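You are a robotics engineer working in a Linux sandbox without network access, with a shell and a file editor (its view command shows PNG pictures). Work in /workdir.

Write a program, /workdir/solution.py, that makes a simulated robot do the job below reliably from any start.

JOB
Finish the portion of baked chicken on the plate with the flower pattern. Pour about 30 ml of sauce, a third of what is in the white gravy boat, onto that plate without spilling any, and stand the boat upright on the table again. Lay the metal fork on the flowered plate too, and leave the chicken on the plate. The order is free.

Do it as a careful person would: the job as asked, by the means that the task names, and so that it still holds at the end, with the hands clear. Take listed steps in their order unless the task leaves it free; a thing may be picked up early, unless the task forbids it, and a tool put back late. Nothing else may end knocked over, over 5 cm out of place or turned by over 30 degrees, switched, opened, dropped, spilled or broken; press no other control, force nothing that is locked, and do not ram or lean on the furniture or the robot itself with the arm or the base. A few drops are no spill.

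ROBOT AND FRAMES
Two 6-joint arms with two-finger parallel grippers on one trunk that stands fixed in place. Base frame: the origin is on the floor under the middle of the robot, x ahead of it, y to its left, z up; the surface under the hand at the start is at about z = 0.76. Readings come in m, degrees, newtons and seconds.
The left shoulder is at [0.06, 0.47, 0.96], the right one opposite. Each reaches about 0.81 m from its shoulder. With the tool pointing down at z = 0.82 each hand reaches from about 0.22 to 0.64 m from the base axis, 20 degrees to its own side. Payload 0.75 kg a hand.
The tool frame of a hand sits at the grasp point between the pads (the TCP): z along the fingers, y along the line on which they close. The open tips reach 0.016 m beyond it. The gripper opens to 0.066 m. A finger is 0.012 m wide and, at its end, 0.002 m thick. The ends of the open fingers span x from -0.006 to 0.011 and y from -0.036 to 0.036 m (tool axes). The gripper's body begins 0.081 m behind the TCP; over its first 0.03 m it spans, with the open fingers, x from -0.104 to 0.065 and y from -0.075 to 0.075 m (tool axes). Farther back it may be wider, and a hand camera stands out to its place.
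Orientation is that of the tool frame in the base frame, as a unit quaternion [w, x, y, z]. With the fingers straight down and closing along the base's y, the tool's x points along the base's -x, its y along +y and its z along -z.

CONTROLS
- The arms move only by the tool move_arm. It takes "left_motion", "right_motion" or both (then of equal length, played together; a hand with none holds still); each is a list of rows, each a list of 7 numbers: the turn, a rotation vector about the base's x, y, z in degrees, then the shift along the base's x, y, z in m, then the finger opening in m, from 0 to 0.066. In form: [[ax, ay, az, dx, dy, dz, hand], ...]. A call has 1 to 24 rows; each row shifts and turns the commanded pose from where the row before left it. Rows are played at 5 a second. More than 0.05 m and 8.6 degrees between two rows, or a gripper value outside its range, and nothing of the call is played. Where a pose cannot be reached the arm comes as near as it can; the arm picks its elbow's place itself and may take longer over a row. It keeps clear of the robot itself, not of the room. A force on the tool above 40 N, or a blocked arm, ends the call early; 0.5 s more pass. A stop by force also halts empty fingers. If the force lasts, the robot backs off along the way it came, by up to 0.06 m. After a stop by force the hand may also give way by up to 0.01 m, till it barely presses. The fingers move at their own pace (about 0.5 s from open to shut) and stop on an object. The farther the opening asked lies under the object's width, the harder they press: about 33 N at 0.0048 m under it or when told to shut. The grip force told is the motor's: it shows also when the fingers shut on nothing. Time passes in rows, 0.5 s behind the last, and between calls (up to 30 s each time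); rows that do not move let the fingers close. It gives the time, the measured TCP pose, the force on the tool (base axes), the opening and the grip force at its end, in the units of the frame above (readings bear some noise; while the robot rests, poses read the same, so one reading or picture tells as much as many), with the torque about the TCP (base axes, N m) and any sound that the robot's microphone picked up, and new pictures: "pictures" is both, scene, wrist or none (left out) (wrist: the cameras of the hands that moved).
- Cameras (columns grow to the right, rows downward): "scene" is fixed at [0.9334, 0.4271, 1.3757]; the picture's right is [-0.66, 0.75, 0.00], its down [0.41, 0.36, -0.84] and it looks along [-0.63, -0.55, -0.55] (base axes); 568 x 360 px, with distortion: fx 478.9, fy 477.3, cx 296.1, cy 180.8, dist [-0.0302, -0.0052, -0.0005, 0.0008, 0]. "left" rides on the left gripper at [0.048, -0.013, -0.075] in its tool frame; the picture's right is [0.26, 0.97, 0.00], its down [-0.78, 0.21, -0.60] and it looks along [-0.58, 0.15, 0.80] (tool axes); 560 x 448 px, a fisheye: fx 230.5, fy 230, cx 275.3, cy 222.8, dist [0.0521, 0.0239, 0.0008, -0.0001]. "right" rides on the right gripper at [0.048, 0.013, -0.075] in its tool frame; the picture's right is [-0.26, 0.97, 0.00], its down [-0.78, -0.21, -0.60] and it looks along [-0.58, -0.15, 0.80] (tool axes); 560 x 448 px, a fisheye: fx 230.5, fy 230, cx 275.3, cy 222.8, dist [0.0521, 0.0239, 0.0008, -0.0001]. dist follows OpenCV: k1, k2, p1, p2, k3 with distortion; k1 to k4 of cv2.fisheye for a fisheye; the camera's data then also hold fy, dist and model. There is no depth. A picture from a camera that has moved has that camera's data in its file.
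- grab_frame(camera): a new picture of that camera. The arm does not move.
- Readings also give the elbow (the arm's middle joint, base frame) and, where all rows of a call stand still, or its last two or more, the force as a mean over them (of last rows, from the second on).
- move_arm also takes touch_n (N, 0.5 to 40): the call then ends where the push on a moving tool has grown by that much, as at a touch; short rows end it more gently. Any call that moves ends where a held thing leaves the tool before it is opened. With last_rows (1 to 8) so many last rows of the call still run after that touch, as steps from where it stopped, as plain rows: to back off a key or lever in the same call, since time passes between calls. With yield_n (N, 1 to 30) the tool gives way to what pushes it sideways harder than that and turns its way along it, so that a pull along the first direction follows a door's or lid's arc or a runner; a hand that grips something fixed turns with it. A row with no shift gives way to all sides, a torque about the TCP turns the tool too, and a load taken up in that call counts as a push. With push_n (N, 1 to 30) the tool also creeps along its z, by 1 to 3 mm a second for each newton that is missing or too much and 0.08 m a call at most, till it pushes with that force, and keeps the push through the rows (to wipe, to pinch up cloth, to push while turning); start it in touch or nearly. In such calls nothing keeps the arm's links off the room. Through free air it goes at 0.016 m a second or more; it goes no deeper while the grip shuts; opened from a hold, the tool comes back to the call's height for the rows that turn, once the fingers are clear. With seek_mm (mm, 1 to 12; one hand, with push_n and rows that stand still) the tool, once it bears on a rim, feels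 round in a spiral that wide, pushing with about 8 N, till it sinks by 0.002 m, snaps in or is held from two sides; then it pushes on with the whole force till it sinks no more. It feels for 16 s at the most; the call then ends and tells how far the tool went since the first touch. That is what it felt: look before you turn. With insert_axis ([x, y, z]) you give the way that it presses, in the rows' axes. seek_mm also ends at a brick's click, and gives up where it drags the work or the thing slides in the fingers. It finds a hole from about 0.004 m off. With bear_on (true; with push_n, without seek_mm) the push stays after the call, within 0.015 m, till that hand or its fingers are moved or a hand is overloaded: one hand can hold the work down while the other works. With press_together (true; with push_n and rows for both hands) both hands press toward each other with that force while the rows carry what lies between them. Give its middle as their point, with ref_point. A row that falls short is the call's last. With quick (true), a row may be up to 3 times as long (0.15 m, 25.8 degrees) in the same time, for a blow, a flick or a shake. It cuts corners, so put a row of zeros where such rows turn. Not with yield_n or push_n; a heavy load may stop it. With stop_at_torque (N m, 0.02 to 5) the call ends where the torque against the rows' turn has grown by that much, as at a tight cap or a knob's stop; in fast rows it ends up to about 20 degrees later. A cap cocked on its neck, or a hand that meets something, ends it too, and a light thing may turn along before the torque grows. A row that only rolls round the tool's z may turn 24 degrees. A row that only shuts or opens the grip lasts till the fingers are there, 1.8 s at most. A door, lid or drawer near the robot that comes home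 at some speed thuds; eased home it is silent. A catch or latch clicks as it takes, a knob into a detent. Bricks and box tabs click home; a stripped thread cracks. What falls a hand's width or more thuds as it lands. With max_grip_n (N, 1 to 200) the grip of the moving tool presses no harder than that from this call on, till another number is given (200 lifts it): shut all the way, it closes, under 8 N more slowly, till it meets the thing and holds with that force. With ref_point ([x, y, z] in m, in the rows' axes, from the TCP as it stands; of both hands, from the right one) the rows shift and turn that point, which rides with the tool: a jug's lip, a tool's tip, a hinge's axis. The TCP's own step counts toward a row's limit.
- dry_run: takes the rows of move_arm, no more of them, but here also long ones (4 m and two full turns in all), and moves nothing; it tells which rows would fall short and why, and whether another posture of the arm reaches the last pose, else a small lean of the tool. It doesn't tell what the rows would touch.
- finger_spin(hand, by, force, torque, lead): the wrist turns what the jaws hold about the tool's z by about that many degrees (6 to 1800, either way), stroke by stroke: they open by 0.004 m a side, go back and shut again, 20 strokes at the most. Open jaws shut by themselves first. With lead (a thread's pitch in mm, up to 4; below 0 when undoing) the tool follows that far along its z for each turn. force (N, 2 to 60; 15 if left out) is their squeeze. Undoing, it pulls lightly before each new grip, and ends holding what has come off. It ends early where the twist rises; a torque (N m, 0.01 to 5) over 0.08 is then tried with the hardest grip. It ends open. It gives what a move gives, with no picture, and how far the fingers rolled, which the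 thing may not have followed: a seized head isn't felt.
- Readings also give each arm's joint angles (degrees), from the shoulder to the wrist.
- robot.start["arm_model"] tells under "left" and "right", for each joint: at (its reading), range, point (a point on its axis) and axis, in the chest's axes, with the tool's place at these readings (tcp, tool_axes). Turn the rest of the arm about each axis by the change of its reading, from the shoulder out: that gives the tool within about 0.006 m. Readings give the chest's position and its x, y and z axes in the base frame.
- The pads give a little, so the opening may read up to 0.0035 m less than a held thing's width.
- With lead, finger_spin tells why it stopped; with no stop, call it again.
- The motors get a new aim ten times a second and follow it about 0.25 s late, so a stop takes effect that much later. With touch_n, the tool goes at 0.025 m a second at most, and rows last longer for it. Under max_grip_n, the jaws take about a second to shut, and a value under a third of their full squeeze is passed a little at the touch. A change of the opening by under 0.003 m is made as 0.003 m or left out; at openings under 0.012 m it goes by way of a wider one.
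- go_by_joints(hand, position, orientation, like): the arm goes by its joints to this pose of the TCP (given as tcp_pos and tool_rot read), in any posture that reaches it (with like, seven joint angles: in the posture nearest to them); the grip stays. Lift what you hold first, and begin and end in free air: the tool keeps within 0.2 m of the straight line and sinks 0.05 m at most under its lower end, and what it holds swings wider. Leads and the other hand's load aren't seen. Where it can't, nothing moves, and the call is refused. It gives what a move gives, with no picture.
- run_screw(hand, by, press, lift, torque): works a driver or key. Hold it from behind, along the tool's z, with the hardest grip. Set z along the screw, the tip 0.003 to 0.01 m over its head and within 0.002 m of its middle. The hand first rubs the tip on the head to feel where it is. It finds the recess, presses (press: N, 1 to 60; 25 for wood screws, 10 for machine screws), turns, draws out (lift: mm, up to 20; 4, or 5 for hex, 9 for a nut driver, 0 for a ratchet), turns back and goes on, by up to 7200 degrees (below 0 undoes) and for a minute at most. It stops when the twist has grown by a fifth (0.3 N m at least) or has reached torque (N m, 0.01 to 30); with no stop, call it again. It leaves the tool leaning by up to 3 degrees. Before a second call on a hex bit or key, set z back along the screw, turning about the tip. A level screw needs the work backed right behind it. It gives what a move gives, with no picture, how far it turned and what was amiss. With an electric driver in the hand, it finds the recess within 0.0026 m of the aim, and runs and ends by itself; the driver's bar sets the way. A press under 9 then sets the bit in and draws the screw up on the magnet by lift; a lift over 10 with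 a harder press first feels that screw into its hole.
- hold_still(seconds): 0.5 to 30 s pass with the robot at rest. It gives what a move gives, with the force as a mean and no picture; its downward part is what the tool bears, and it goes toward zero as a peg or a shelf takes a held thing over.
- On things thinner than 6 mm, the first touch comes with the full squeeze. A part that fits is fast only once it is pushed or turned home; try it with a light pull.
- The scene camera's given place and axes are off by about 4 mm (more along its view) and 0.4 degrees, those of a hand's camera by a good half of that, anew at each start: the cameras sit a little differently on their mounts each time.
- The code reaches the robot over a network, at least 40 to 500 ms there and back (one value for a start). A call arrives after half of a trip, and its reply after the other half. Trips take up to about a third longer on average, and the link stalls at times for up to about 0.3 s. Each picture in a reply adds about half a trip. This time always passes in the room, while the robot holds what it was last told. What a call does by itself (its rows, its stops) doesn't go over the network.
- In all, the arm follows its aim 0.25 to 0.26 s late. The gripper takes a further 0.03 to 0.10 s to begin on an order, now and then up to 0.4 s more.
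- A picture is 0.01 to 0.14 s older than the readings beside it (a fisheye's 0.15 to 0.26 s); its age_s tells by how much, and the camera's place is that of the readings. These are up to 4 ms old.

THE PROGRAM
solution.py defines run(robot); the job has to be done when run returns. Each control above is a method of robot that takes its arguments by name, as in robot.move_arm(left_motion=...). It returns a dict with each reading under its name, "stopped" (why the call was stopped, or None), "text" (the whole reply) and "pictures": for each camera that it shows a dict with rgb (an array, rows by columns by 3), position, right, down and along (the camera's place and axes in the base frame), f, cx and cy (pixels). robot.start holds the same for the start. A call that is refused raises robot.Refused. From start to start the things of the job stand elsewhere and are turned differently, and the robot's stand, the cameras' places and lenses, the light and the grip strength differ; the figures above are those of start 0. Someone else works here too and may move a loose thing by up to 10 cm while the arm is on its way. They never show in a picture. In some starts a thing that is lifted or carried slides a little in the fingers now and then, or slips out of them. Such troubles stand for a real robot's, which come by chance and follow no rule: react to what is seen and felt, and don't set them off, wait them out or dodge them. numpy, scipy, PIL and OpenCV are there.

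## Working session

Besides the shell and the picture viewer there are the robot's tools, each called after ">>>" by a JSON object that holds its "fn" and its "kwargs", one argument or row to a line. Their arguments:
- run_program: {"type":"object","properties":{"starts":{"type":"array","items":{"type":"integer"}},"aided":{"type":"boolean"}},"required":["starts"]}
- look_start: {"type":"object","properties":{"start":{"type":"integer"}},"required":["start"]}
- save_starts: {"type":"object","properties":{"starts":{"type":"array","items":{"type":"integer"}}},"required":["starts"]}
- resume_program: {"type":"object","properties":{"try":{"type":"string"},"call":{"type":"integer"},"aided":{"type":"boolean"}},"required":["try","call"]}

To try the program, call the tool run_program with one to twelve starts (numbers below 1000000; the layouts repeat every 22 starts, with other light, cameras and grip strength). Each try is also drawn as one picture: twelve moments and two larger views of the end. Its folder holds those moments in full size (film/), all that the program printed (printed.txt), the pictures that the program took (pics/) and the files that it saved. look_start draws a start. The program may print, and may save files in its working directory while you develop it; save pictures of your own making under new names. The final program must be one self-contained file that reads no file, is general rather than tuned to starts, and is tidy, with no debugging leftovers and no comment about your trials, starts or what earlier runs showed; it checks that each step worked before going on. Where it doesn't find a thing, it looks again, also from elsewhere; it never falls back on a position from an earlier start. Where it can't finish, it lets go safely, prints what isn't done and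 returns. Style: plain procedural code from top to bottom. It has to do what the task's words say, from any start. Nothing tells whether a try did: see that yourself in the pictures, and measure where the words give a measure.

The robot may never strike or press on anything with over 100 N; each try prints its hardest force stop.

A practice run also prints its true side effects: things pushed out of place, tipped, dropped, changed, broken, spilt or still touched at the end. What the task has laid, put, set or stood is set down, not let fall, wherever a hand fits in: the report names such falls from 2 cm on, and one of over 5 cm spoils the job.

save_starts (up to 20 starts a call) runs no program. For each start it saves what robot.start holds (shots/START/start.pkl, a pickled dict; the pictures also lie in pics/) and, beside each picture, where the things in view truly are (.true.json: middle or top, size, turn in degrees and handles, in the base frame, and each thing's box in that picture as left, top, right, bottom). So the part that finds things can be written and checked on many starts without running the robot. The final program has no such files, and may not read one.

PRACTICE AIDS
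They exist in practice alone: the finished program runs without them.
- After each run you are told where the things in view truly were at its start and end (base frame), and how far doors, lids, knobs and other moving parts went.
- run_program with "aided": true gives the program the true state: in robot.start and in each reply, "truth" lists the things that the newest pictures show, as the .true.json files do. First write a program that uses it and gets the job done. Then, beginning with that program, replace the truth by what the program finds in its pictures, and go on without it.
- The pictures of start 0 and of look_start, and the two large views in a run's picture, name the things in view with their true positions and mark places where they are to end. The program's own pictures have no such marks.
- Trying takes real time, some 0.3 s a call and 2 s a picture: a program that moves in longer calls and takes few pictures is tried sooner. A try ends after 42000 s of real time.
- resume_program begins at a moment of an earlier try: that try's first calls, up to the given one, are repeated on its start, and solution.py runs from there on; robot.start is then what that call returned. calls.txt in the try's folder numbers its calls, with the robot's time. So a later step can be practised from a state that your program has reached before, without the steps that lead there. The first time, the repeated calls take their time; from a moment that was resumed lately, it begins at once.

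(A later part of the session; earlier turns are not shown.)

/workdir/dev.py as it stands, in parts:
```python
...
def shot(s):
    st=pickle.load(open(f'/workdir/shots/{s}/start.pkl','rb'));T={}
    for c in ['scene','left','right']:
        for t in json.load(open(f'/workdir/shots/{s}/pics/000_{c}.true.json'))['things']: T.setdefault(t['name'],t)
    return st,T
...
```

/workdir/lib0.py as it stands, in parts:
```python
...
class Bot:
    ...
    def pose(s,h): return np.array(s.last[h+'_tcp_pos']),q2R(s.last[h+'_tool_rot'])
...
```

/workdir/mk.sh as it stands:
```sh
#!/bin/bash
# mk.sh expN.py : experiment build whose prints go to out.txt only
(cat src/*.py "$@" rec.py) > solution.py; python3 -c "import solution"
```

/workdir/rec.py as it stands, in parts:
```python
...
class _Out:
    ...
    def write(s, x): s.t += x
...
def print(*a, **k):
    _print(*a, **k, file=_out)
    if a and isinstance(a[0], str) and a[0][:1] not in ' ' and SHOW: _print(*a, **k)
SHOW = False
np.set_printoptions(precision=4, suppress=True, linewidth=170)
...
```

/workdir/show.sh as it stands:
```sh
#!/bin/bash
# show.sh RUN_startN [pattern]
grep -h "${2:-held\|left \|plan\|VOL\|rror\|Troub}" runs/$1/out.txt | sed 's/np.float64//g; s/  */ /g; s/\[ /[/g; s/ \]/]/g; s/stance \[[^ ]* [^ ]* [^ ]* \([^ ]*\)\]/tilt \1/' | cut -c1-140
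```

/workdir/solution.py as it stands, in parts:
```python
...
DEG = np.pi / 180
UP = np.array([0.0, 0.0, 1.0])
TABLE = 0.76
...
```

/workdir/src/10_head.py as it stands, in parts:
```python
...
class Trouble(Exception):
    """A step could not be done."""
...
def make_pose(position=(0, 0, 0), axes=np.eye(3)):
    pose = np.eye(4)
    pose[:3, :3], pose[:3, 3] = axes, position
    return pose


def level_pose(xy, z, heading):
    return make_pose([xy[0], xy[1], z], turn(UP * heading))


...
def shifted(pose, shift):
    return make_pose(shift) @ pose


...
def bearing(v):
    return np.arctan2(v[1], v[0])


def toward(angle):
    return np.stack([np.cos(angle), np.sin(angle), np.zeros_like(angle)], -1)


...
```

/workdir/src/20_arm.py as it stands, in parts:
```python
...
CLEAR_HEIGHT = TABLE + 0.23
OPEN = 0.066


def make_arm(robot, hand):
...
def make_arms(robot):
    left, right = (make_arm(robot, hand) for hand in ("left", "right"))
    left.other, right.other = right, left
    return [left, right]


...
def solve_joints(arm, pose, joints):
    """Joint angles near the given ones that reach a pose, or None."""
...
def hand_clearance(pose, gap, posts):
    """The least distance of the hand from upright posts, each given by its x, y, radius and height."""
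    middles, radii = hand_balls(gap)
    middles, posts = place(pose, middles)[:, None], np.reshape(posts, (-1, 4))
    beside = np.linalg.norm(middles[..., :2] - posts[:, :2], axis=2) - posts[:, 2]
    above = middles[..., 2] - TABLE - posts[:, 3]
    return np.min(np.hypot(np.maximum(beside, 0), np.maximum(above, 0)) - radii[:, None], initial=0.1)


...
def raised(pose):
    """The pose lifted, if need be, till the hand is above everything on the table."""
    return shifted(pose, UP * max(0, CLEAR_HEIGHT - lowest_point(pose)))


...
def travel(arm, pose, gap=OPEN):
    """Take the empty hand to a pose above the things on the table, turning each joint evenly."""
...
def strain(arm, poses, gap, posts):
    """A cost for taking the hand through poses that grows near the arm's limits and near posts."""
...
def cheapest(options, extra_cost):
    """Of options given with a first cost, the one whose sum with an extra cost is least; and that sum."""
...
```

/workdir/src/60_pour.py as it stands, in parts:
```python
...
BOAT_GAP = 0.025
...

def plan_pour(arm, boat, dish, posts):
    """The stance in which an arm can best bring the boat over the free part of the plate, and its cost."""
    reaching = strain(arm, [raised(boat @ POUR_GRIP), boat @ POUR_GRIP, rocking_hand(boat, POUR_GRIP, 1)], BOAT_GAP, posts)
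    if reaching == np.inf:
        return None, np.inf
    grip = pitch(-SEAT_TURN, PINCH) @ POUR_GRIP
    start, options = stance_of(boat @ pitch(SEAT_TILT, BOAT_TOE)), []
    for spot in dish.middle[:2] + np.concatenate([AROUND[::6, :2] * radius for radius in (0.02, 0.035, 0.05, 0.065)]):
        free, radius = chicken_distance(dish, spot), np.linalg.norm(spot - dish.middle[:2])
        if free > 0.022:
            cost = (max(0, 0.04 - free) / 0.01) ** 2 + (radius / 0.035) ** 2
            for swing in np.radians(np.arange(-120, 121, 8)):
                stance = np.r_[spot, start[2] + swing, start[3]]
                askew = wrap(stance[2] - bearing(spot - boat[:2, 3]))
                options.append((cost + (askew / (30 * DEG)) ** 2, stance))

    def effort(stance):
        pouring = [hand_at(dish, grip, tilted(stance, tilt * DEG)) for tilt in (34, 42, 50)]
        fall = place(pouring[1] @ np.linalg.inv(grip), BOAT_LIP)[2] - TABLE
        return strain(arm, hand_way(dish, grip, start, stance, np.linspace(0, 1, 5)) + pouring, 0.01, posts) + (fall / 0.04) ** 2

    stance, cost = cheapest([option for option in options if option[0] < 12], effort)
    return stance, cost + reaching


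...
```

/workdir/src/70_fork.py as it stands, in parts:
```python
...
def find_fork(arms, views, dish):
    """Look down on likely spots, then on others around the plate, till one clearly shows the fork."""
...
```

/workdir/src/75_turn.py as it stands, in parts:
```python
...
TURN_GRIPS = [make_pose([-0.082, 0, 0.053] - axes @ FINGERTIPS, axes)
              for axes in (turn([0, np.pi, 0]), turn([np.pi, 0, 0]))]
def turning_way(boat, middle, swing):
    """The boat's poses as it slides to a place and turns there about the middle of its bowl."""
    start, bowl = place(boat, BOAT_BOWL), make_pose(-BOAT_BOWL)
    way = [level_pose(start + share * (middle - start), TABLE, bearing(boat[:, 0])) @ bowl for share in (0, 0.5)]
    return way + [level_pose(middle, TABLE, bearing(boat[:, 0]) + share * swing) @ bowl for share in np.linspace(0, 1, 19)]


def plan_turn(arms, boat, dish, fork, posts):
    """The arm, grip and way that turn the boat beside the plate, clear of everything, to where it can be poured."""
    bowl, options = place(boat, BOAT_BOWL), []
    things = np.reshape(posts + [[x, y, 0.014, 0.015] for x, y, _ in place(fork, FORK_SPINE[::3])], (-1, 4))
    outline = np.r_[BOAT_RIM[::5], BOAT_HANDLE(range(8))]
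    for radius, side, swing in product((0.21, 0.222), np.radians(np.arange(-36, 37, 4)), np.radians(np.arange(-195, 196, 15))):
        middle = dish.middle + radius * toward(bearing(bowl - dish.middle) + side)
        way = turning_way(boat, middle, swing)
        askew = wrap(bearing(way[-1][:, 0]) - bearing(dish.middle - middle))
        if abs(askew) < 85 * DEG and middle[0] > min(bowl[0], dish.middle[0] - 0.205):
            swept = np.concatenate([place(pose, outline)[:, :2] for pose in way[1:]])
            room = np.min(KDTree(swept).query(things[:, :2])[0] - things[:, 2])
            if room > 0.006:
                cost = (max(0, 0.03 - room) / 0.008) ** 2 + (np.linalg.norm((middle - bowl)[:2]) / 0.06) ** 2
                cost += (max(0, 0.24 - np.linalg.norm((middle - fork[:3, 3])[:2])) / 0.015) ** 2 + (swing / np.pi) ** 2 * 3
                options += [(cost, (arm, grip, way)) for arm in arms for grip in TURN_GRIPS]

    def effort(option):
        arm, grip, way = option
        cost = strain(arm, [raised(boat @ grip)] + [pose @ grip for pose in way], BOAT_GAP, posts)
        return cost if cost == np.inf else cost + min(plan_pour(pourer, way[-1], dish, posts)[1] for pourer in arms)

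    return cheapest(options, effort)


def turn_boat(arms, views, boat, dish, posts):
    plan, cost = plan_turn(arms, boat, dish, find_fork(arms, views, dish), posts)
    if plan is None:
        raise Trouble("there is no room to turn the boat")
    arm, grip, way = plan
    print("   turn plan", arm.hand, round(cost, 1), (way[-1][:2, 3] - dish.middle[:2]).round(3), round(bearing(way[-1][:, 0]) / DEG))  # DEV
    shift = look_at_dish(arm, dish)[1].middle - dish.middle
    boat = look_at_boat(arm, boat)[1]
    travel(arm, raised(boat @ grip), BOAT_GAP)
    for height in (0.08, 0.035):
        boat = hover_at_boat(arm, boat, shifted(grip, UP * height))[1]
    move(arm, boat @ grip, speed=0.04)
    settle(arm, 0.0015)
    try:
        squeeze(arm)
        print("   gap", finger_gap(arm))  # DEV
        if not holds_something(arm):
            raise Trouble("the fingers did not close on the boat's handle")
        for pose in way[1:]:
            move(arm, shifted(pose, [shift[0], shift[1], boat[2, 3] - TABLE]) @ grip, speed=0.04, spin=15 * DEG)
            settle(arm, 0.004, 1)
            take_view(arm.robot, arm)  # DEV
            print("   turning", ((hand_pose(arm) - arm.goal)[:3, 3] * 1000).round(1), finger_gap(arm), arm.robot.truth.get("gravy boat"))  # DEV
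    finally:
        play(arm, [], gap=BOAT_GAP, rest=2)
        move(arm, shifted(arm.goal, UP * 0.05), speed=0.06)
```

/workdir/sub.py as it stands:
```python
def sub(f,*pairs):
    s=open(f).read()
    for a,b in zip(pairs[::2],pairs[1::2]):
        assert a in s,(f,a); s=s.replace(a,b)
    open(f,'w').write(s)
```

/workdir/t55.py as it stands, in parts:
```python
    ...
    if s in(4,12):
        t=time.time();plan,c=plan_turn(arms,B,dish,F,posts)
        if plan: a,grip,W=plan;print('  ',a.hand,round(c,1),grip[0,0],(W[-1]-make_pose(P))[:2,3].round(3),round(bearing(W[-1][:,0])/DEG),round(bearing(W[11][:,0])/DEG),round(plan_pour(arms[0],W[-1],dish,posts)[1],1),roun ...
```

View /workdir/v/a.png

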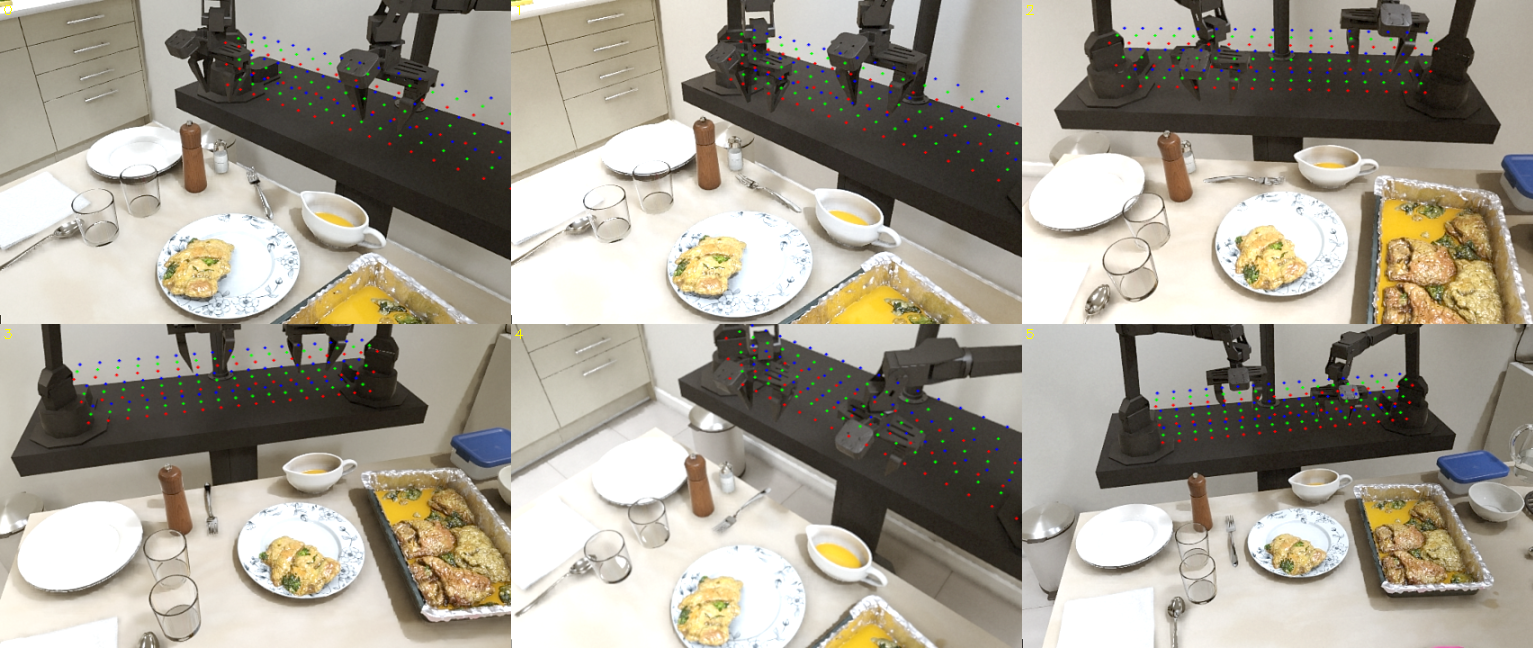

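```bash
cd /workdir; python3 - <<'E'
from sub import sub
sub('src/20_arm.py','OPEN = 0.066\n','OPEN = 0.066\nBEAM_FRONT, BEAM_TOP = 0.18, 0.86  # of the beam that carries the arms\n',
'''from upright posts, each given by its x, y, radius and height."""''','''from the beam and from upright posts, each given by x, y, radius and height."""''',
'''    beside = np.linalg.norm(middles[..., :2] - posts[:, :2], axis=2) - posts[:, 2]
    above = middles[..., 2] - TABLE - posts[:, 3]
    return np.min(np.hypot(np.maximum(beside, 0), np.maximum(above, 0)) - radii[:, None], initial=0.1)
''','''    beside = np.c_[np.linalg.norm(middles[..., :2] - posts[:, :2], axis=2) - posts[:, 2], middles[..., 0] - BEAM_FRONT]
    above = middles[..., 2] - np.r_[TABLE + posts[:, 3], BEAM_TOP]
    return np.min(np.hypot(np.maximum(beside, 0), np.maximum(above, 0)) - radii[:, None])
''')
f='src/75_turn.py';s=open(f).read();a=s.index('                options += ');b=s.index('def turn_boat')
s=s[:a]+'''                options.append((cost, way))

    def best_hold(way):
        return min(((strain(arm, [raised(boat @ grip)] + [pose @ grip for pose in way], BOAT_GAP, posts), arm, grip)
                    for arm, grip in product(arms, TURN_GRIPS)), key=lambda hold: hold[0])

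    def effort(way):
        pouring = min(plan_pour(arm, way[-1], dish, posts, 14)[1] for arm in arms)
        return np.inf if pouring > 14 else max(0, pouring - 6) + best_hold(way)[0]

    way = cheapest(options, effort)[0]
    if way is None:
        raise Trouble("there is no room to turn the boat")
    return *best_hold(way)[1:], way


'''+s[b:]
open(f,'w').write(s)
sub(f,'''    plan, cost = plan_turn(arms, boat, dish, find_fork(arms, views, dish), posts)
    if plan is None:
        raise Trouble("there is no room to turn the boat")
    arm, grip, way = plan
''','''    arm, grip, way = plan_turn(arms, boat, dish, find_fork(arms, views, dish), posts)
''','arm.hand, round(cost, 1),','arm.hand,','np.arange(-36, 37, 4)','np.arange(-36, 37, 6)')
sub('src/60_pour.py','def plan_pour(arm, boat, dish, posts):','def plan_pour(arm, boat, dish, posts, most=30):','if reaching == np.inf:','if reaching > most:',
'''    stance, cost = cheapest([option for option in options if option[0] < 12], effort)''','''    stance, cost = cheapest([option for option in options if option[0] < min(12, most - reaching)], effort)''')
s=open('t55.py').read()
s=s[:s.index("        t=time.time();plan,c")]+'''        t=time.time();a,grip,W=plan_turn(arms,B,dish,F,posts)
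        print('  ',a.hand,grip[0,0],(W[-1]-make_pose(P))[:2,3].round(3),round(bearing(W[-1][:,0])/DEG),round(bearing(W[11][:,0])/DEG),[(None if x[0] is None else (x[0][2]/DEG).round(),round(x[1],1)) for x in (plan_pour(b,W[-1],dish,posts) for b in arms)],round(time.time()-t))
'''
open('t55.py','w').write(s)
E
(timeout 500 python3 t55.py 4 0 8 15 > a.txt & timeout 500 python3 t55.py 12 1 3 5 > b.txt; wait); cat a.txt b.txt
```

```text
81
4 7 7 [inf, np.float64(21.4)] 1.7
   left -1.0 [-0.198  0.12 ] -74 9 [(np.float64(-58.0), np.float64(5.0)), (None, inf)] 4
0 7 7 [np.float64(6.0), inf] 1.5
8 7 7 [np.float64(6.4), inf] 1.7
15 7 7 [np.float64(5.1), inf] 1.4
81
12 7 7 [inf, inf] 0.0Traceback (most recent call last):
  File "/workdir/t55.py", line 14, in <module>
    t=time.time();a,grip,W=plan_turn(arms,B,dish,F,posts)
                           ~~~~~~~~~^^^^^^^^^^^^^^^^^^^^^
  File "sol", line 1498, in plan_turn
Trouble: there is no room to turn the boat
```

```bash
cd /workdir; cat > t57.py <<'E'
exec(open('t55.py').read().split('for s in map')[0])
s=12
st,T=shot(s);arms=make_arms(SimpleNamespace(start=st))
P=np.array(T['flowered plate']['centre'])+[0,0,.01];dish=SimpleNamespace(middle=P,chicken=KDTree(ch));b=T['gravy boat'];B=level_pose(b['centre'],TABLE,(b['yaw']+180)*DEG)
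f=T['dinner fork'];F=level_pose(f['centre'],TABLE,f['yaw']*DEG)
posts=[[P[0]-.13,P[1]-.245,.026,.18]]+(pan+[*P[:2],0,0]).tolist()
for xy in ((-.2,.06),(-.2,.09),(-.198,.12)):
  for sw in (-165,-150,-135,195):
    W=turning_way(B,P+[*xy,0],sw*DEG)
    print(xy,sw,round(plan_pour(arms[0],W[-1],dish,posts,14)[1],1),[round(strain(a,[raised(B@G)]+[w@G for w in W],BOAT_GAP,posts),1) for a in arms for G in TURN_GRIPS])
for a in arms:
  for G in TURN_GRIPS:
    W=turning_way(B,P+[-.2,.09,0],-165*DEG)
    for w in (W[0],W[2],W[8],W[14],W[-1]):
        q=solve_joints(a,w@G,a.home);print(a.hand,G[0,0],None if q is None else (q/DEG).round(),round(hand_clearance(w@G,BOAT_GAP,posts),3))
E
python3 t57.py
```

```text
81
(-0.2, 0.06) -165 6.0 [inf, inf, inf, inf]
(-0.2, 0.06) -150 inf [inf, inf, inf, inf]
(-0.2, 0.06) -135 inf [inf, inf, inf, inf]
(-0.2, 0.06) 195 6.0 [inf, inf, inf, inf]
(-0.2, 0.09) -165 5.2 [inf, inf, inf, inf]
(-0.2, 0.09) -150 inf [inf, inf, inf, inf]
(-0.2, 0.09) -135 inf [inf, inf, inf, inf]
(-0.2, 0.09) 195 5.2 [inf, inf, inf, inf]
(-0.198, 0.12) -165 4.7 [inf, inf, inf, inf]
(-0.198, 0.12) -150 7.8 [inf, inf, inf, inf]
(-0.198, 0.12) -135 inf [inf, inf, inf, inf]
(-0.198, 0.12) 195 4.7 [inf, inf, inf, inf]
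left -1.0 [ 60.  53.  49.   0.  78. 149.] 0.092
left -1.0 [ 57.  39.  77.   0.  65. 145.] 0.097
left -1.0 [62. 27. 99.  0. 55. 96.] 0.045
left -1.0 [ 57.  15. 118.   0.  47.  36.] 0.036
left -1.0 [ 43.  15. 118.  -0.  47. -33.] 0.071
left 1.0 [ 61.  56.  44.  -0.  80. -30.] 0.048
left 1.0 [ 57.  40.  75.  -0.  66. -34.] 0.097
left 1.0 [ 63.  27.  98.  -0.  55. -83.] 0.045
left 1.0 [  57.   14.  119.   -0.   46. -144.] 0.04
left 1.0 [ 42.  14. 120.   0.  46. 146.] 0.07
right -1.0 [ 58.  43.  69.  -0.  68. -31.] 0.092
right -1.0 [ 62.  60.  35.  -0.  85. -27.] 0.097
right -1.0 [70. 64. 28.  0. 88. 36.] 0.045
right -1.0 None 0.036
right -1.0 None 0.071
right 1.0 [ 57.  42.  71.   0.  67. 148.] 0.048
right 1.0 [ 61.  58.  41.   0.  82. 152.] 0.097
right 1.0 [  70.   60.   35.   -0.   85. -144.] 0.045
right 1.0 None 0.04
right 1.0 None 0.07
```

```bash
cd /workdir; python3 - <<'E'
from sub import sub
f='src/75_turn.py'
sub(f,'def plan_turn','''def way_down(arm, pose):
    """Poses that lead down to a grip from high up and nearer to the arm's shoulder."""
    nearer = 0.08 * toward(bearing(arm.shoulder - pose[:3, 3]))
    return [raised(shifted(pose, nearer)), shifted(pose, UP * 0.07)]


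def plan_turn''','strain(arm, [raised(boat @ grip)] + [pose','strain(arm, way_down(arm, boat @ grip) + [pose',
'travel(arm, raised(boat @ grip), BOAT_GAP)','travel(arm, way_down(arm, boat @ grip)[0], BOAT_GAP)','(0.08, 0.035)','(0.07, 0.03)')
E
(timeout 500 python3 t55.py 4 > a.txt & timeout 500 python3 t55.py 12 > b.txt; wait); cat a.txt b.txt
cat > exp13.py <<'E'
def _tagged(f):
    def g(arms, job):
        arms[0].robot.tag = f.__name__
        print('   ==', f.__name__, arms[0].reply['t'], arms[1].reply['t'])
        return f(arms, job)
    return g
calibrate_arms, pour_sauce, lay_fork, clear_hands = map(_tagged, (calibrate_arms, pour_sauce, lay_fork, clear_hands))
E
sed -i 's/^SHOW = False/SHOW = True/' rec.py; ./mk.sh exp13.py
```

```text
81
4 7 7 [inf, np.float64(21.4)] 2.4
   left -1.0 [-0.198  0.12 ] -74 9 [(np.float64(-58.0), np.float64(5.0)), (None, inf)] 5
81
12 7 7 [inf, inf] 0.1
   left -1.0 [-0.204  0.073] -76 7 [(np.float64(-60.0), np.float64(6.0)), (None, inf)] 23
```

>>> {"fn": "run_program", "kwargs": {
  "starts": [4,12,3,11],
  "aided": true
}}

```text
start 4: the program ran to its end; ended at 1267 s after 476 calls; force stops 0; side effects: none; picture: runs/020_start4/film.png
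truly, at the start (base frame, m): gravy boat middle [0.313, 0.163, 0.797], turned -89.0 degrees; flowered plate middle [0.54, 0.05, 0.771], turned 90.0 degrees; table top [0.58, 0.2, 0.76], turned 90.0 degrees; dinner fork middle [0.4, -0.12, 0.768], turned -180.0 degrees; pepper mill middle [0.41, -0.195, 0.85], turned 90.0 degrees; salt shaker middle [0.32, -0.2, 0.804], turned 90.0 degrees; tumbler middle [0.54, -0.22, 0.806], turned 90.0 degrees; lump of baked cheese with spinach middle [0.431, 0.326, 0.769]; baked chicken thigh middle [0.589, 0.024, 0.789]; baked cheese curd middle [0.46, 0.343, 0.768]; dinner plate middle [0.43, -0.4, 0.779], turned 90.0 degrees; spinach clump middle [0.438, 0.378, 0.768]; dinner plate middle [0.43, -0.4, 0.772], turned 90.0 degrees; baked cheese curd middle [0.508, 0.348, 0.767]; tumbler middle [0.655, -0.21, 0.806], turned 90.0 degrees; baked chicken thigh middle [0.582, 0.321, 0.776]
truly, at the end (base frame, m): gravy boat middle [0.342, 0.153, 0.797], turned 105.0 degrees; flowered plate middle [0.54, 0.05, 0.771], turned 90.0 degrees; table top [0.58, 0.2, 0.76], turned 90.0 degrees; dinner fork middle [0.394, -0.159, 0.768], turned -179.0 degrees; pepper mill middle [0.411, -0.198, 0.85], turned 92.0 degrees; dinner plate middle [0.43, -0.4, 0.779], turned 90.0 degrees; dinner plate middle [0.43, -0.4, 0.772], turned 90.0 degrees; spinach clump middle [0.438, 0.378, 0.768]; lump of baked cheese with spinach middle [0.431, 0.326, 0.769]; baked cheese curd middle [0.46, 0.343, 0.768]; lump of baked cheese with spinach middle [0.441, 0.447, 0.767]; baked chicken thigh middle [0.5, 0.445, 0.776]; salt shaker middle [0.32, -0.2, 0.804], turned 90.0 degrees; baked cheese curd middle [0.508, 0.348, 0.767]; spinach clump middle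 [0.526, 0.384, 0.769]; spinach clump middle [0.555, 0.409, 0.772]
By the level in the boat, 31 ml of sauce have been poured.
Interrupted: the right arm was stopped: stopped in row 6 (right hand): the held thing left the tool; the commanded pose is now the measured one.
Interrupted: the fingers did not close on the fork's handle.
Interrupted: no arm can bring the fork to the plate.
Interrupted: no arm can bring the fork to the plate.
Interrupted: no arm can bring the fork to the plate.
Interrupted: the right arm was stopped: stopped in row 5 (right hand): the held thing left the tool; the commanded pose is now the measured one.
Interrupted: no arm can bring the fork to the plate.
Not done: the fork is not on the plate.

start 12: the program ran to its end; ended at 772 s after 361 calls; force stops 0; side effects: none; picture: runs/020_start12/film.png
truly, at the start (base frame, m): gravy boat middle [0.344, 0.053, 0.797], turned -91.0 degrees; flowered plate middle [0.54, 0.05, 0.771], turned 90.0 degrees; table top [0.58, 0.2, 0.76], turned 90.0 degrees; dinner fork middle [0.397, -0.123, 0.768], turned 179.0 degrees; pepper mill middle [0.41, -0.195, 0.85], turned 90.0 degrees; salt shaker middle [0.32, -0.2, 0.804], turned 90.0 degrees; tumbler middle [0.54, -0.22, 0.806], turned 90.0 degrees; dinner plate middle [0.43, -0.4, 0.779], turned 90.0 degrees; dinner plate middle [0.43, -0.4, 0.772], turned 90.0 degrees; lump of baked cheese with spinach middle [0.431, 0.326, 0.769]; tumbler middle [0.655, -0.21, 0.806], turned 90.0 degrees; baked chicken thigh middle [0.589, 0.023, 0.789]; baked cheese curd middle [0.46, 0.342, 0.768]; spinach clump middle [0.438, 0.377, 0.768]; baked cheese curd middle [0.508, 0.348, 0.767]; baked chicken thigh middle [0.582,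 0.321, 0.776]
truly, at the end (base frame, m): gravy boat middle [0.352, 0.147, 0.797], turned 108.0 degrees; flowered plate middle [0.539, 0.05, 0.771], turned 89.0 degrees; table top [0.58, 0.2, 0.76], turned 90.0 degrees; dinner fork middle [0.486, 0.049, 0.785], turned 84.0 degrees; pepper mill middle [0.41, -0.195, 0.85], turned 90.0 degrees; spinach clump middle [0.438, 0.377, 0.768]; lump of baked cheese with spinach middle [0.431, 0.326, 0.769]; dinner plate middle [0.43, -0.4, 0.779], turned 90.0 degrees; baked cheese curd middle [0.46, 0.342, 0.768]; lump of baked cheese with spinach middle [0.441, 0.447, 0.767]; baked chicken thigh middle [0.5, 0.445, 0.776]; baked cheese curd middle [0.508, 0.348, 0.767]; spinach clump middle [0.526, 0.384, 0.769]; salt shaker middle [0.32, -0.2, 0.804], turned 90.0 degrees; spinach clump middle [0.556, 0.409, 0.772]; baked chicken thigh middle [0.582, 0.321, 0.776]
Going on after this: the left arm was stopped: stopped in row 6 (left hand): the held thing left the tool; the commanded pose is now the measured one.
By the level in the boat, 40 ml of sauce have been poured.
Interrupted: the fork is no longer where it was.
Interrupted: the right arm was stopped: stopped in row 5 (right hand): the held thing left the tool; the commanded pose is now the measured one.

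start 3: the program ran to its end; ended at 328 s after 197 calls; force stops 1, the hardest at 40 N; side effects: none; picture: runs/020_start3/film.png
truly, at the start (base frame, m): gravy boat middle [0.34, 0.215, 0.797], turned 90.0 degrees; flowered plate middle [0.54, 0.1, 0.771], turned 90.0 degrees; table top [0.58, 0.25, 0.76], turned 90.0 degrees; dinner fork middle [0.389, -0.087, 0.768], turned 180.0 degrees; lump of baked cheese with spinach middle [0.431, 0.376, 0.769]; baked cheese curd middle [0.46, 0.392, 0.768]; spinach clump middle [0.438, 0.427, 0.768]; baked cheese curd middle [0.508, 0.398, 0.767]; pepper mill middle [0.41, -0.145, 0.85], turned 90.0 degrees; salt shaker middle [0.32, -0.15, 0.804], turned 90.0 degrees; baked chicken thigh middle [0.582, 0.371, 0.776]; spinach clump middle [0.526, 0.434, 0.769]; foil-lined baking pan middle [0.598, 0.401, 0.788], turned -10.0 degrees; lump of baked cheese with spinach middle [0.441, 0.497, 0.767]; baked chicken thigh middle [0.5, 0.495, 0.776]; spinach clump middle [0.556, 0.459, 0.772]
truly, at the end (base frame, m): gravy boat middle [0.343, 0.21, 0.797], turned 89.0 degrees; flowered plate middle [0.54, 0.1, 0.771], turned 90.0 degrees; table top [0.58, 0.25, 0.76], turned 90.0 degrees; dinner fork middle [0.487, 0.103, 0.785], turned -86.0 degrees; lump of baked cheese with spinach middle [0.431, 0.376, 0.769]; dinner plate middle [0.43, -0.35, 0.779], turned 90.0 degrees; spinach clump middle [0.438, 0.427, 0.768]; baked cheese curd middle [0.46, 0.392, 0.768]; dinner plate middle [0.43, -0.35, 0.772], turned 90.0 degrees; baked cheese curd middle [0.508, 0.398, 0.767]; lump of baked cheese with spinach middle [0.441, 0.497, 0.767]; pepper mill middle [0.41, -0.145, 0.85], turned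 90.0 degrees; baked chicken thigh middle [0.5, 0.495, 0.776]; spinach clump middle [0.526, 0.434, 0.769]; spinach clump middle [0.556, 0.459, 0.772]; baked chicken thigh middle [0.582, 0.371, 0.776]
By the level in the boat, 29 ml of sauce have been poured.
Interrupted: the right arm was stopped: stopped in row 6 (right hand): the force on the tool passed its limit at 40 N (the readings are from after the stop); the commanded pose is now the measured one.

start 11: the program ran to its end; ended at 430 s after 207 calls; force stops 0; side effects: none; picture: runs/020_start11/film.png
truly, at the start (base frame, m): gravy boat middle [0.34, 0.165, 0.797], turned 90.0 degrees; flowered plate middle [0.54, 0.05, 0.771], turned 90.0 degrees; table top [0.58, 0.2, 0.76], turned 90.0 degrees; dinner fork middle [0.409, -0.131, 0.768], turned 177.0 degrees; pepper mill middle [0.41, -0.195, 0.85], turned 90.0 degrees; salt shaker middle [0.32, -0.2, 0.804], turned 90.0 degrees; tumbler middle [0.54, -0.22, 0.806], turned 90.0 degrees; lump of baked cheese with spinach middle [0.431, 0.326, 0.769]; baked chicken thigh middle [0.589, 0.023, 0.789]; baked cheese curd middle [0.46, 0.342, 0.768]; spinach clump middle [0.438, 0.377, 0.768]; baked cheese curd middle [0.508, 0.348, 0.767]; dinner plate middle [0.43, -0.4, 0.779], turned 90.0 degrees; tumbler middle [0.655, -0.21, 0.806], turned 90.0 degrees; dinner plate middle [0.43, -0.4, 0.772], turned 90.0 degrees; baked chicken thigh middle [0.582, 0.321, 0.776]
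truly, at the end (base frame, m): gravy boat middle [0.34, 0.162, 0.797], turned 91.0 degrees; flowered plate middle [0.54, 0.05, 0.771], turned 90.0 degrees; table top [0.58, 0.2, 0.76], turned 90.0 degrees; dinner fork middle [0.486, 0.055, 0.785], turned -89.0 degrees; pepper mill middle [0.41, -0.195, 0.85], turned 90.0 degrees; dinner plate middle [0.43, -0.4, 0.779], turned 90.0 degrees; dinner plate middle [0.43, -0.4, 0.772], turned 90.0 degrees; spinach clump middle [0.438, 0.377, 0.768]; lump of baked cheese with spinach middle [0.431, 0.326, 0.769]; baked cheese curd middle [0.46, 0.342, 0.768]; lump of baked cheese with spinach middle [0.441, 0.447, 0.767]; salt shaker middle [0.32, -0.2, 0.804], turned 90.0 degrees; baked chicken thigh middle [0.5, 0.445, 0.776]; baked cheese curd middle [0.508, 0.348, 0.767]; spinach clump middle [0.526, 0.384, 0.769]; spinach clump middle [0.556, 0.409, 0.772]
By the level in the boat, 31 ml of sauce have been poured.
Interrupted: the fork is no longer where it was.
```

```bash
cd /workdir
cut -c1-170 runs/020_start4/out.txt | grep -v "turning\|  plate \|  boat \|held t\|  left " | sed -n '1,200p'
```

```text
   == calibrate_arms 0.0 0.0
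   mill 0.59 [ 0.438 -0.488  0.76 ]
   cal left 4 cost 9.4 [ 1.  -0.1  0.5 -4.3 -1.7  0.1] [ 0.3  1.3 -4. ] [0.5438 0.0546 0.7797]
   cal right 4 cost 35.2 [ 0.  -0.4  0.1  0.9  1.9  2.8] [-3.8 -1.7  0.3] [0.5311 0.0503 0.7787]
   == pour_sauce 39.3 66.4
   mill 0.82 [ 0.402 -0.182  0.76 ]
   pourer left inf 103
   fork 0.31 [0.54 0.05] 28
   fork 0.35 [ 0.67  -0.134] -136
   fork 0.2 [ 0.508 -0.102] -164
   fork 0.28 [ 0.74  -0.266] 176
   fork 0.29 [ 0.574 -0.036] -160
   fork 0.28 [ 0.576 -0.034] -160
   fork 0.72 [ 0.393 -0.121] 180
   turn plan left [-0.207  0.1  ] -75
   near 0.97 [-0.2  0.5  0.3] [-0.3  0.1 -0.1]
   near 0.87 [ 0.1  0.1 -0.2] [-0.2  0.  -0.1]
   gap 0.0129
   mill 0.82 [ 0.402 -0.185  0.76 ]
   pourer left 5.6 90
   plan [-21.  28. -58.  21.] 4.7
   near 0.85 [ 0.4 -2.5  1.3] [-0.4 -0.3  0.7]
   near 0.89 [0.2 0.4 0.8] [-0.3 -0.5 -0.5]
   near 0.91 [-0.3 -0.9 -0.1] [-0.8 -0.4  0.3]
   at [-0.3  0.8  0.1] [-0.2  0.1 -0.2]
   near 0.86 [-1.2 -0.5 -1. ] [-0.5 -0.3  0.1]
By the level in the boat, 31 ml of sauce have been poured.
   VOL 91.4 30.8
   == lay_fork 400.5 140.1
   mill 0.82 [ 0.402 -0.185  0.76 ]
   fork 0.19 [ 0.52  -0.278] -80
   fork 0.35 [ 0.656 -0.148] -140
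   fork 0.2 [ 0.54  -0.148] 156
   fork 0.27 [ 0.544 -0.096] -160
   fork 0.68 [ 0.396 -0.12 ] 180
   fork 0.68 [ 0.392 -0.122] 180
   mill 1.17 [ 0.405 -0.194  0.76 ]
   fork plan right 9.6 ([[0.914, -0.0, -0.407, 0.008], [0.165, -0.914, 0.372, -0.004], [-0.372, -0.407, -0.835, 0.023]], array([-0.06,  0.  ]), np.float64(0.0384999999999
   near fork 0.46 0 -1
   near fork 0.46 -1 0
   at [ 0.   0.9 -0. ] [-0.2 -0.1 -0.2]
   gap 0.0057
   laid [0. 0. 0.] 0.0 [ 0.3891 -0.067   0.8008]
   == lay_fork 411.2 508.0
   mill 0.93 [ 0.402 -0.182  0.76 ]
   fork 0.24 [ 0.386 -0.086] -176
   fork 0.35 [ 0.664 -0.14 ] -136
   fork 0.34 [ 0.498 -0.088] -176
   fork 0.26 [ 0.526 -0.086] -176
   fork 0.63 [ 0.382 -0.096] -176
   fork 0.66 [ 0.384 -0.097] -176
   mill 0.73 [ 0.405 -0.191  0.76 ]
   fork plan right 8.0 ([[0.914, -0.0, -0.407, -0.012], [0.112, -0.961, 0.252, -0.003], [-0.391, -0.276, -0.878, 0.023]], array([-0.06,  0.  ]), np.float64(0.038499999999
   near fork 0.55 -1 3
   near fork 0.34 -5 5
   at [0.4 0.5 0.2] [-0.2  0.  -0.1]
   gap 0.0
   laid [ 0.1  0.2 -3.4] 0.0 [ 0.3788 -0.0926  0.76  ]
Interrupted: the fingers did not close on the fork's handle.
   == lay_fork 411.2 580.0
   mill 0.93 [ 0.402 -0.182  0.76 ]
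   fork 0.22 [0.534 0.184] 12
   fork 0.32 [ 0.664 -0.142] -136
   fork 0.2 [ 0.494 -0.098] 132
   fork 0.25 [ 0.738 -0.266] 172
   fork 0.12 [0.624 0.092] 144
   fork 0.24 [ 0.574 -0.035] -160
   fork 0.48 [ 0.393 -0.154] 180
   fork 0.37 [ 0.415 -0.02 ] -48
   mill 1.1 [ 0.408 -0.194  0.76 ]
   fork plan right inf None
   fork 0.38 [ 0.407 -0.148] 180
   mill 1.66 [ 0.408 -0.191  0.76 ]
   fork plan left inf None
Interrupted: no arm can bring the fork to the plate.
   == lay_fork 700.7 688.6
   mill 0.92 [ 0.405 -0.185  0.76 ]
   fork 0.17 [0.54  0.186] 12
   fork 0.35 [ 0.668 -0.14 ] -136
   fork 0.2 [ 0.57  -0.016] 176
   fork 0.27 [ 0.584 -0.02 ] 176
   fork 0.24 [ 0.624 -0.02 ] -176
   fork 0.22 [ 0.573 -0.034] -160
   fork 0.5 [ 0.392 -0.153] 180
   fork 0.29 [ 0.416 -0.02 ] -48
   mill 1.12 [ 0.408 -0.194  0.76 ]
   fork plan right inf None
   fork 0.36 [ 0.402 -0.148] 180
   mill 0.96 [ 0.408 -0.191  0.76 ]
   fork plan left inf None
Interrupted: no arm can bring the fork to the plate.
   == lay_fork 834.1 812.1
   mill 0.89 [ 0.402 -0.185  0.76 ]
   fork 0.18 [0.538 0.186] 12
   fork 0.33 [ 0.666 -0.14 ] -136
   fork 0.19 [ 0.576 -0.018] 176
   fork 0.28 [ 0.734 -0.264] 172
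   fork 0.2 [ 0.502 -0.146] 4
   fork 0.27 [ 0.573 -0.033] -160
   fork 0.47 [ 0.392 -0.153] 180
   fork 0.36 [ 0.415 -0.02 ] -48
   mill 1.1 [ 0.408 -0.194  0.76 ]
   fork plan right inf None
   fork 0.38 [ 0.409 -0.148] 180
   mill 1.64 [ 0.408 -0.194  0.76 ]
   fork plan left inf None
Interrupted: no arm can bring the fork to the plate.
   == lay_fork 951.1 938.9
   mill 0.89 [ 0.402 -0.185  0.76 ]
   fork 0.2 [ 0.52  -0.276] -80
   fork 0.36 [ 0.666 -0.14 ] -136
   fork 0.2 [ 0.568 -0.016] 172
   fork 0.29 [ 0.738 -0.26 ] 172
   fork 0.21 [ 0.42  -0.028] -40
   fork 0.28 [ 0.575 -0.032] -160
   fork 0.49 [ 0.391 -0.152] 180
   fork 0.3 [ 0.389 -0.153] 180
   mill 1.41 [ 0.408 -0.194  0.76 ]
   fork plan right 19.1 ([[0.914, -0.0, -0.407, 0.008], [0.165, -0.914, 0.372, -0.004], [-0.372, -0.407, -0.835, 0.023]], array([-0.06,  0.  ]), np.float64(0.038499999999
   fork 0.39 [ 0.405 -0.147] 180
   mill 0.91 [ 0.408 -0.191  0.76 ]
   fork plan left inf None
   near fork 0.44 -2 1
   near fork 0.37 0 0
   at [ 1.1 -1.4  0.6] [ 0.2 -0.1  0.1]
   gap 0.0061
   laid [0. 0. 0.] 0.0 [ 0.3905 -0.1577  0.777 ]
   == lay_fork 1119.7 1145.7
   mill 0.96 [ 0.402 -0.188  0.76 ]
   fork 0.17 [0.542 0.184] 12
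   fork 0.32 [ 0.662 -0.144] -136
   fork 0.19 [ 0.576 -0.018] 176
   fork 0.32 [ 0.74  -0.266] 176
   fork 0.2 [ 0.526 -0.088] 164
   fork 0.2 [ 0.585 -0.03 ] -156
   fork 0.48 [ 0.387 -0.159] 180
   fork 0.28 [ 0.413 -0.02 ] -48
   fork 0.25 [ 0.417 -0.154] 180
Interrupted: no arm can bring the fork to the plate.
Not done: the fork is not on the plate.
   == clear_hands 1254.5 1242.5
```

```bash
cd /workdir; ./show.sh 020_start12 "held\|left \|plan\|VOL\|Going\|Interr\|near\|  at\|gap\|laid\|after"; grep turning runs/020_start12/out.txt | cut -c1-200 | sed -n '1~4p'
```

```text
 cal left 4 cost 5.8 [0.3 -0.1 0.1 -1.5 1.3 -0.8] [-0.2 0.1 -0.8] [0.5362 0.051 0.7807]
 pourer left inf 106
 turn plan left [-0.198 0.092] -76
 near 0.89 [-1.5 2.7 0.3] [0. -0.2 -0.]
 near 0.89 [0.2 -1.5 -0.3] [-0.2 0.1 0.]
 gap 0.0115
 pourer left 6.1 104
 plan [-28. 21. -63. 21.] 5.3
 near 0.9 [0.8 -0.8 1.2] [-0.3 -0.2 0.]
 near 0.8 [0.4 0.4 0.3] [-0.2 -0.6 -0.7]
 near 0.9 [-0.1 0.1 -0.1] [-0.5 -0.5 0.6]
 at [0.6 -0.5 0.5] [-0.4 -0. 0.4]
 held t 285.0 0.88 slip [1.7 -0.2 -1.1] [-2.8 -1.8 0.3] tilt -0.332 low 0.0023 gap 0.0086 20.3 true 0
 held t 291.0 0.87 slip [2.2 10.3 -0.7] [-3.6 -0.8 0.4] tilt 5.326 low 0.0037 gap 0.009 4.8 true 6
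 held t 293.2 0.84 slip [1.6 22.5 -0.8] [-3.4 -0.7 0.6] tilt 12.152 low 0.0043 gap 0.009 4.9 true 13
 held t 297.9 0.81 slip [0.8 37.8 0.2] [-2.8 -0.6 -0.8] tilt 21.508 low 0.0052 gap 0.0086 4.2 true 22
 held t 302.5 0.81 slip [1. 37.7 1.6] [-2.3 -0.6 -1.] tilt 22.208 low 0.0143 gap 0.0083 19.9 true 23
 held t 305.7 0.75 slip [1.9 51. 1.9] [-5.1 -0.7 0.3] tilt 34.82 low 0.0144 gap 0.0101 20.0 true 35
 held t 311.7 0.91 slip [1.9 51.4 1.7] [-6.2 -1.4 0.3] tilt 21.368 low 0.0684 gap 0.0101 20.3 true 22
 held t 314.1 0.91 slip [1.8 51.3 1.7] [-6. -1.2 0.4] tilt 21.164 low 0.0704 gap 0.0101 20.4 true 22
 held t 316.6 0.89 slip [1.9 51.4 1.7] [-5.8 -1.4 0.4] tilt 21.092 low 0.0695 gap 0.0101 19.4 true 22
 held t 321.8 0.67 slip [1.8 48.2 2.5] [-5.5 0.2 -0.2] tilt 30.236 low 0.0291 gap 0.0097 20.0 true 31
 left 90.0 tilt 30.2 flow 0.0
 held t 325.3 0.67 slip [1.5 46.1 2.5] [-6.8 -0.3 -0.4] tilt 33.06 low 0.0292 gap 0.0097 20.0 true 34
 left 90.0 tilt 33.1 flow 0.0
 held t 328.9 0.72 slip [1.4 45.2 2.2] [-8.6 -1.1 -0.5] tilt 35.761 low 0.0287 gap 0.0097 20.0 true 36
 left 89.9 tilt 35.8 flow 0.02
 held t 330.9 0.73 slip [1.3 43.9 2.1] [-9.7 -1. -0.3] tilt 37.541 low 0.0287 gap 0.0097 20.2 true 38
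 left 89.2 tilt 37.5 flow 0.34
 held t 333.0 0.77 slip [1.1 43.1 1.4] [-11. -1.9 -0.1] tilt 39.957 low 0.028 gap 0.0097 20.4 true 40
 left 85.6 tilt 40.8 flow 1.47
 held t 334.6 0.78 slip [1.2 43.1 1.4] [-11. -2. -0.1] tilt 40.767 low 0.0281 gap 0.0097 20.0 true 41
 left 82.7 tilt 41.6 flow 1.6
 held t 336.2 0.74 slip [1.3 43.6 2.] [-9.9 -0.7 -0.3] tilt 41.802 low 0.0286 gap 0.0097 20.0 true 42
 left 80.0 tilt 42.1 flow 1.55
 held t 338.1 0.76 slip [1.1 44. 1.3] [-10.3 -2. -0.2] tilt 42.796 low 0.0286 gap 0.0097 20.0 true 43
 left 76.8 tilt 42.8 flow 1.48
 held t 340.0 0.75 slip [1.4 44.2 2.2] [-9.7 -0.7 -0.2] tilt 43.669 low 0.029 gap 0.0097 19.4 true 44
 left 73.7 tilt 43.4 flow 1.42
 held t 341.9 0.74 slip [1.5 44.5 2.4] [-9.8 -0.6 -0.2] tilt 44.945 low 0.0284 gap 0.0097 20.2 true 45
 left 70.5 tilt 44.4 flow 1.49
 held t 343.7 0.68 slip [1.5 45.1 2.5] [-10.9 -0.2 0.3] tilt 46.046 low 0.0275 gap 0.0097 19.8 true 47
 left 66.8 tilt 46.0 flow 1.77
 held t 358.6 0.73 slip [1.7 51.5 2.1] [-14.9 -0.2 1.3] tilt 27.372 low 0.041 gap 0.0097 20.2 true 28
 held t 362.4 0.86 slip [1.6 51.5 2.1] [-16. -0.1 1.5] tilt 20.733 low 0.0654 gap 0.0097 20.8 true 21
 held t 364.8 0.86 slip [1.8 51.6 2.2] [-16. -0.1 1.5] tilt 21.134 low 0.0655 gap 0.0097 19.7 true 22
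 held t 367.2 0.84 slip [1.4 51.5 1.9] [-16.2 0.1 1.6] tilt 20.689 low 0.0691 gap 0.0097 20.3 true 21
Going on after this: the left arm was stopped: stopped in row 6 (left hand): the held thing left the tool; the commanded pose is now the mea
 held t 385.0 0.93 slip [1.8 6.7 2.2] [-4.4 0. -3.] tilt 4.854 low 0.0036 gap 0.0079 20.5 true 6
 held t 387.1 0.95 slip [1.6 5.7 1.9] [-4.1 0.1 -3.1] tilt 2.998 low 0.0035 gap 0.0079 19.9 true 4
 held t 388.9 0.89 slip [1.8 2. 1.8] [-3.8 -0.1 -2.3] tilt -0.595 low 0.0026 gap 0.0079 19.8 true 1
 near 0.88 [-0.8 -0.2 -0.3] [-0.2 -0.4 -0.1]
 VOL 90.0 39.7
 fork plan right 9.6 ([[0.914, -0.0, -0.407, 0.008], [0.165, -0.914, 0.372, -0.004], [-0.372, -0.407, -0.835, 0.023]], array([-0.06, 0.]), (
 near fork 0.47 1 2
 near fork 0.21 4 6
Interrupted: the fork is no longer where it was.
 fork plan right 19.9 ([[0.978, -0.0, -0.208, -0.055], [-0.0, -1.0, 0.0, 0.0], [-0.208, 0.0, -0.978, 0.019]], array([-0.068, -0.015]), (0.03
 fork plan left inf None
 near fork 0.62 0 3
 near fork 0.44 2 1
 at [0.9 -1. -0.3] [0. -0.2 0.1]
 gap 0.0137
 laid [0. 0. 0.] 0.0 [0.4547 -0.1496 0.7738]
Interrupted: the right arm was stopped: stopped in row 5 (right hand): the held thing left the tool; the commanded pose is now the measured 
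 fork plan right 21.9 ([[1.0, -0.0, -0.0, -0.039], [-0.0, -1.0, 0.0, 0.0], [-0.0, 0.0, -1.0, 0.018]], array([-0.06, 0.]), (0.038499999999999
 fork plan left inf None
 near fork 0.46 1 2
 near fork 0.48 1 2
 at [-0.6 1. -1.2] [-0.2 -0.1 -0.3]
 gap 0.0104
 laid [-0.3 -0.8 -0.3] 0.0097 [0.4777 0.0526 0.7817]
 after 0.62 [0.004 -0.005] {'name': 'dinner fork', 'centre': [0.486, 0.049, 0.785], 'size': [0.198, 0.028, 0.015], 'yaw': 84.0, 'tilt': 6, '
   turning [-1.6  3.2 -6.9] 0.0115 {'name': 'gravy boat', 'centre': [0.344, 0.084, 0.798], 'size': [0.2, 0.093, 0.075], 'yaw': -91.0, 'tilt': 0, 'foot_top_z': [0.76, 0.835], 'handles': [[0.342, -0.012
   turning [ 0.2  0.8 -0.6] 0.0112 {'name': 'gravy boat', 'centre': [0.336, 0.116, 0.8], 'size': [0.2, 0.093, 0.075], 'yaw': -118.0, 'tilt': 3, 'foot_top_z': [0.757, 0.844], 'handles': [[0.292, 0.032,
   turning [ 1.2 -0.2  3. ] 0.0112 {'name': 'gravy boat', 'centre': [0.328, 0.126, 0.802], 'size': [0.2, 0.093, 0.075], 'yaw': -153.0, 'tilt': 6, 'foot_top_z': [0.754, 0.85], 'handles': [[0.244, 0.083
   turning [-0.3  0.7  4.2] 0.0108 {'name': 'gravy boat', 'centre': [0.327, 0.138, 0.803], 'size': [0.2, 0.093, 0.075], 'yaw': 169.0, 'tilt': 7, 'foot_top_z': [0.753, 0.853], 'handles': [[0.235, 0.155
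   turning [ 1.  -1.9  2.4] 0.0108 {'name': 'gravy boat', 'centre': [0.337, 0.145, 0.802], 'size': [0.2, 0.093, 0.075], 'yaw': 134.0, 'tilt': 6, 'foot_top_z': [0.754, 0.85], 'handles': [[0.272, 0.213,
```

```bash
cd /workdir; ls -l --time-style=full-iso solution.py runs/020_*/log.pkl runs/020_*/film.png runs/020_*/out.txt | awk '{print $6,$7,$9}'; grep -n "stopped\|left the" runs/020_start3/calls.txt | head; grep -B12 -A8 "Interrupted" runs/020_start3/out.txt | cut -c1-150 | grep -v "  plate \|  boat "
```

```text
1970-01-01 00:00:00.000000000 runs/020_start11/film.png
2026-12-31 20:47:43.411183485 runs/020_start11/log.pkl
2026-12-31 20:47:43.420330700 runs/020_start11/out.txt
1970-01-01 00:00:00.000000000 runs/020_start12/film.png
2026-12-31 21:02:25.979215742 runs/020_start12/log.pkl
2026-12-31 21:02:25.983215742 runs/020_start12/out.txt
1970-01-01 00:00:00.000000000 runs/020_start3/film.png
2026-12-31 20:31:26.371147775 runs/020_start3/log.pkl
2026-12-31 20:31:26.376548666 runs/020_start3/out.txt
1970-01-01 00:00:00.000000000 runs/020_start4/film.png
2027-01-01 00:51:49.287718780 runs/020_start4/log.pkl
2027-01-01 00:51:49.299498327 runs/020_start4/out.txt
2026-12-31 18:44:22.026912971 solution.py
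   fork 0.34 [ 0.666 -0.108] -136
   fork 0.38 [ 0.396 -0.084] 180
   fork 0.5 [ 0.392 -0.098] 180
   fork 0.51 [ 0.392 -0.097] 180
   mill 1.0 [ 0.417 -0.155  0.76 ]
   fork plan right 9.5 ([[0.914, -0.0, -0.407, 0.008], [0.165, -0.914, 0.372, -0.004], [-0.372, -0.407, -0.835, 0.023]], array([-0.06,  0.  ]), np.flo
   near fork 0.51 -1 2
   near fork 0.34 0 -3
   at [ 0.5 -0.4  0.4] [ 0.1 -0.  -0.4]
   gap 0.006
   laid [ 0.2 -0.3 -0.3] 0.006 [0.4852 0.0899 0.7817]
Interrupted: the right arm was stopped: stopped in row 6 (right hand): the force on the tool passed its limit at 40 N (the readings are from after the
   == lay_fork 198.3 267.4
   mill 0.85 [ 0.411 -0.137  0.76 ]
   fork 0.29 [0.476 0.088] -88
   fork 0.34 [ 0.672 -0.098] -136
```

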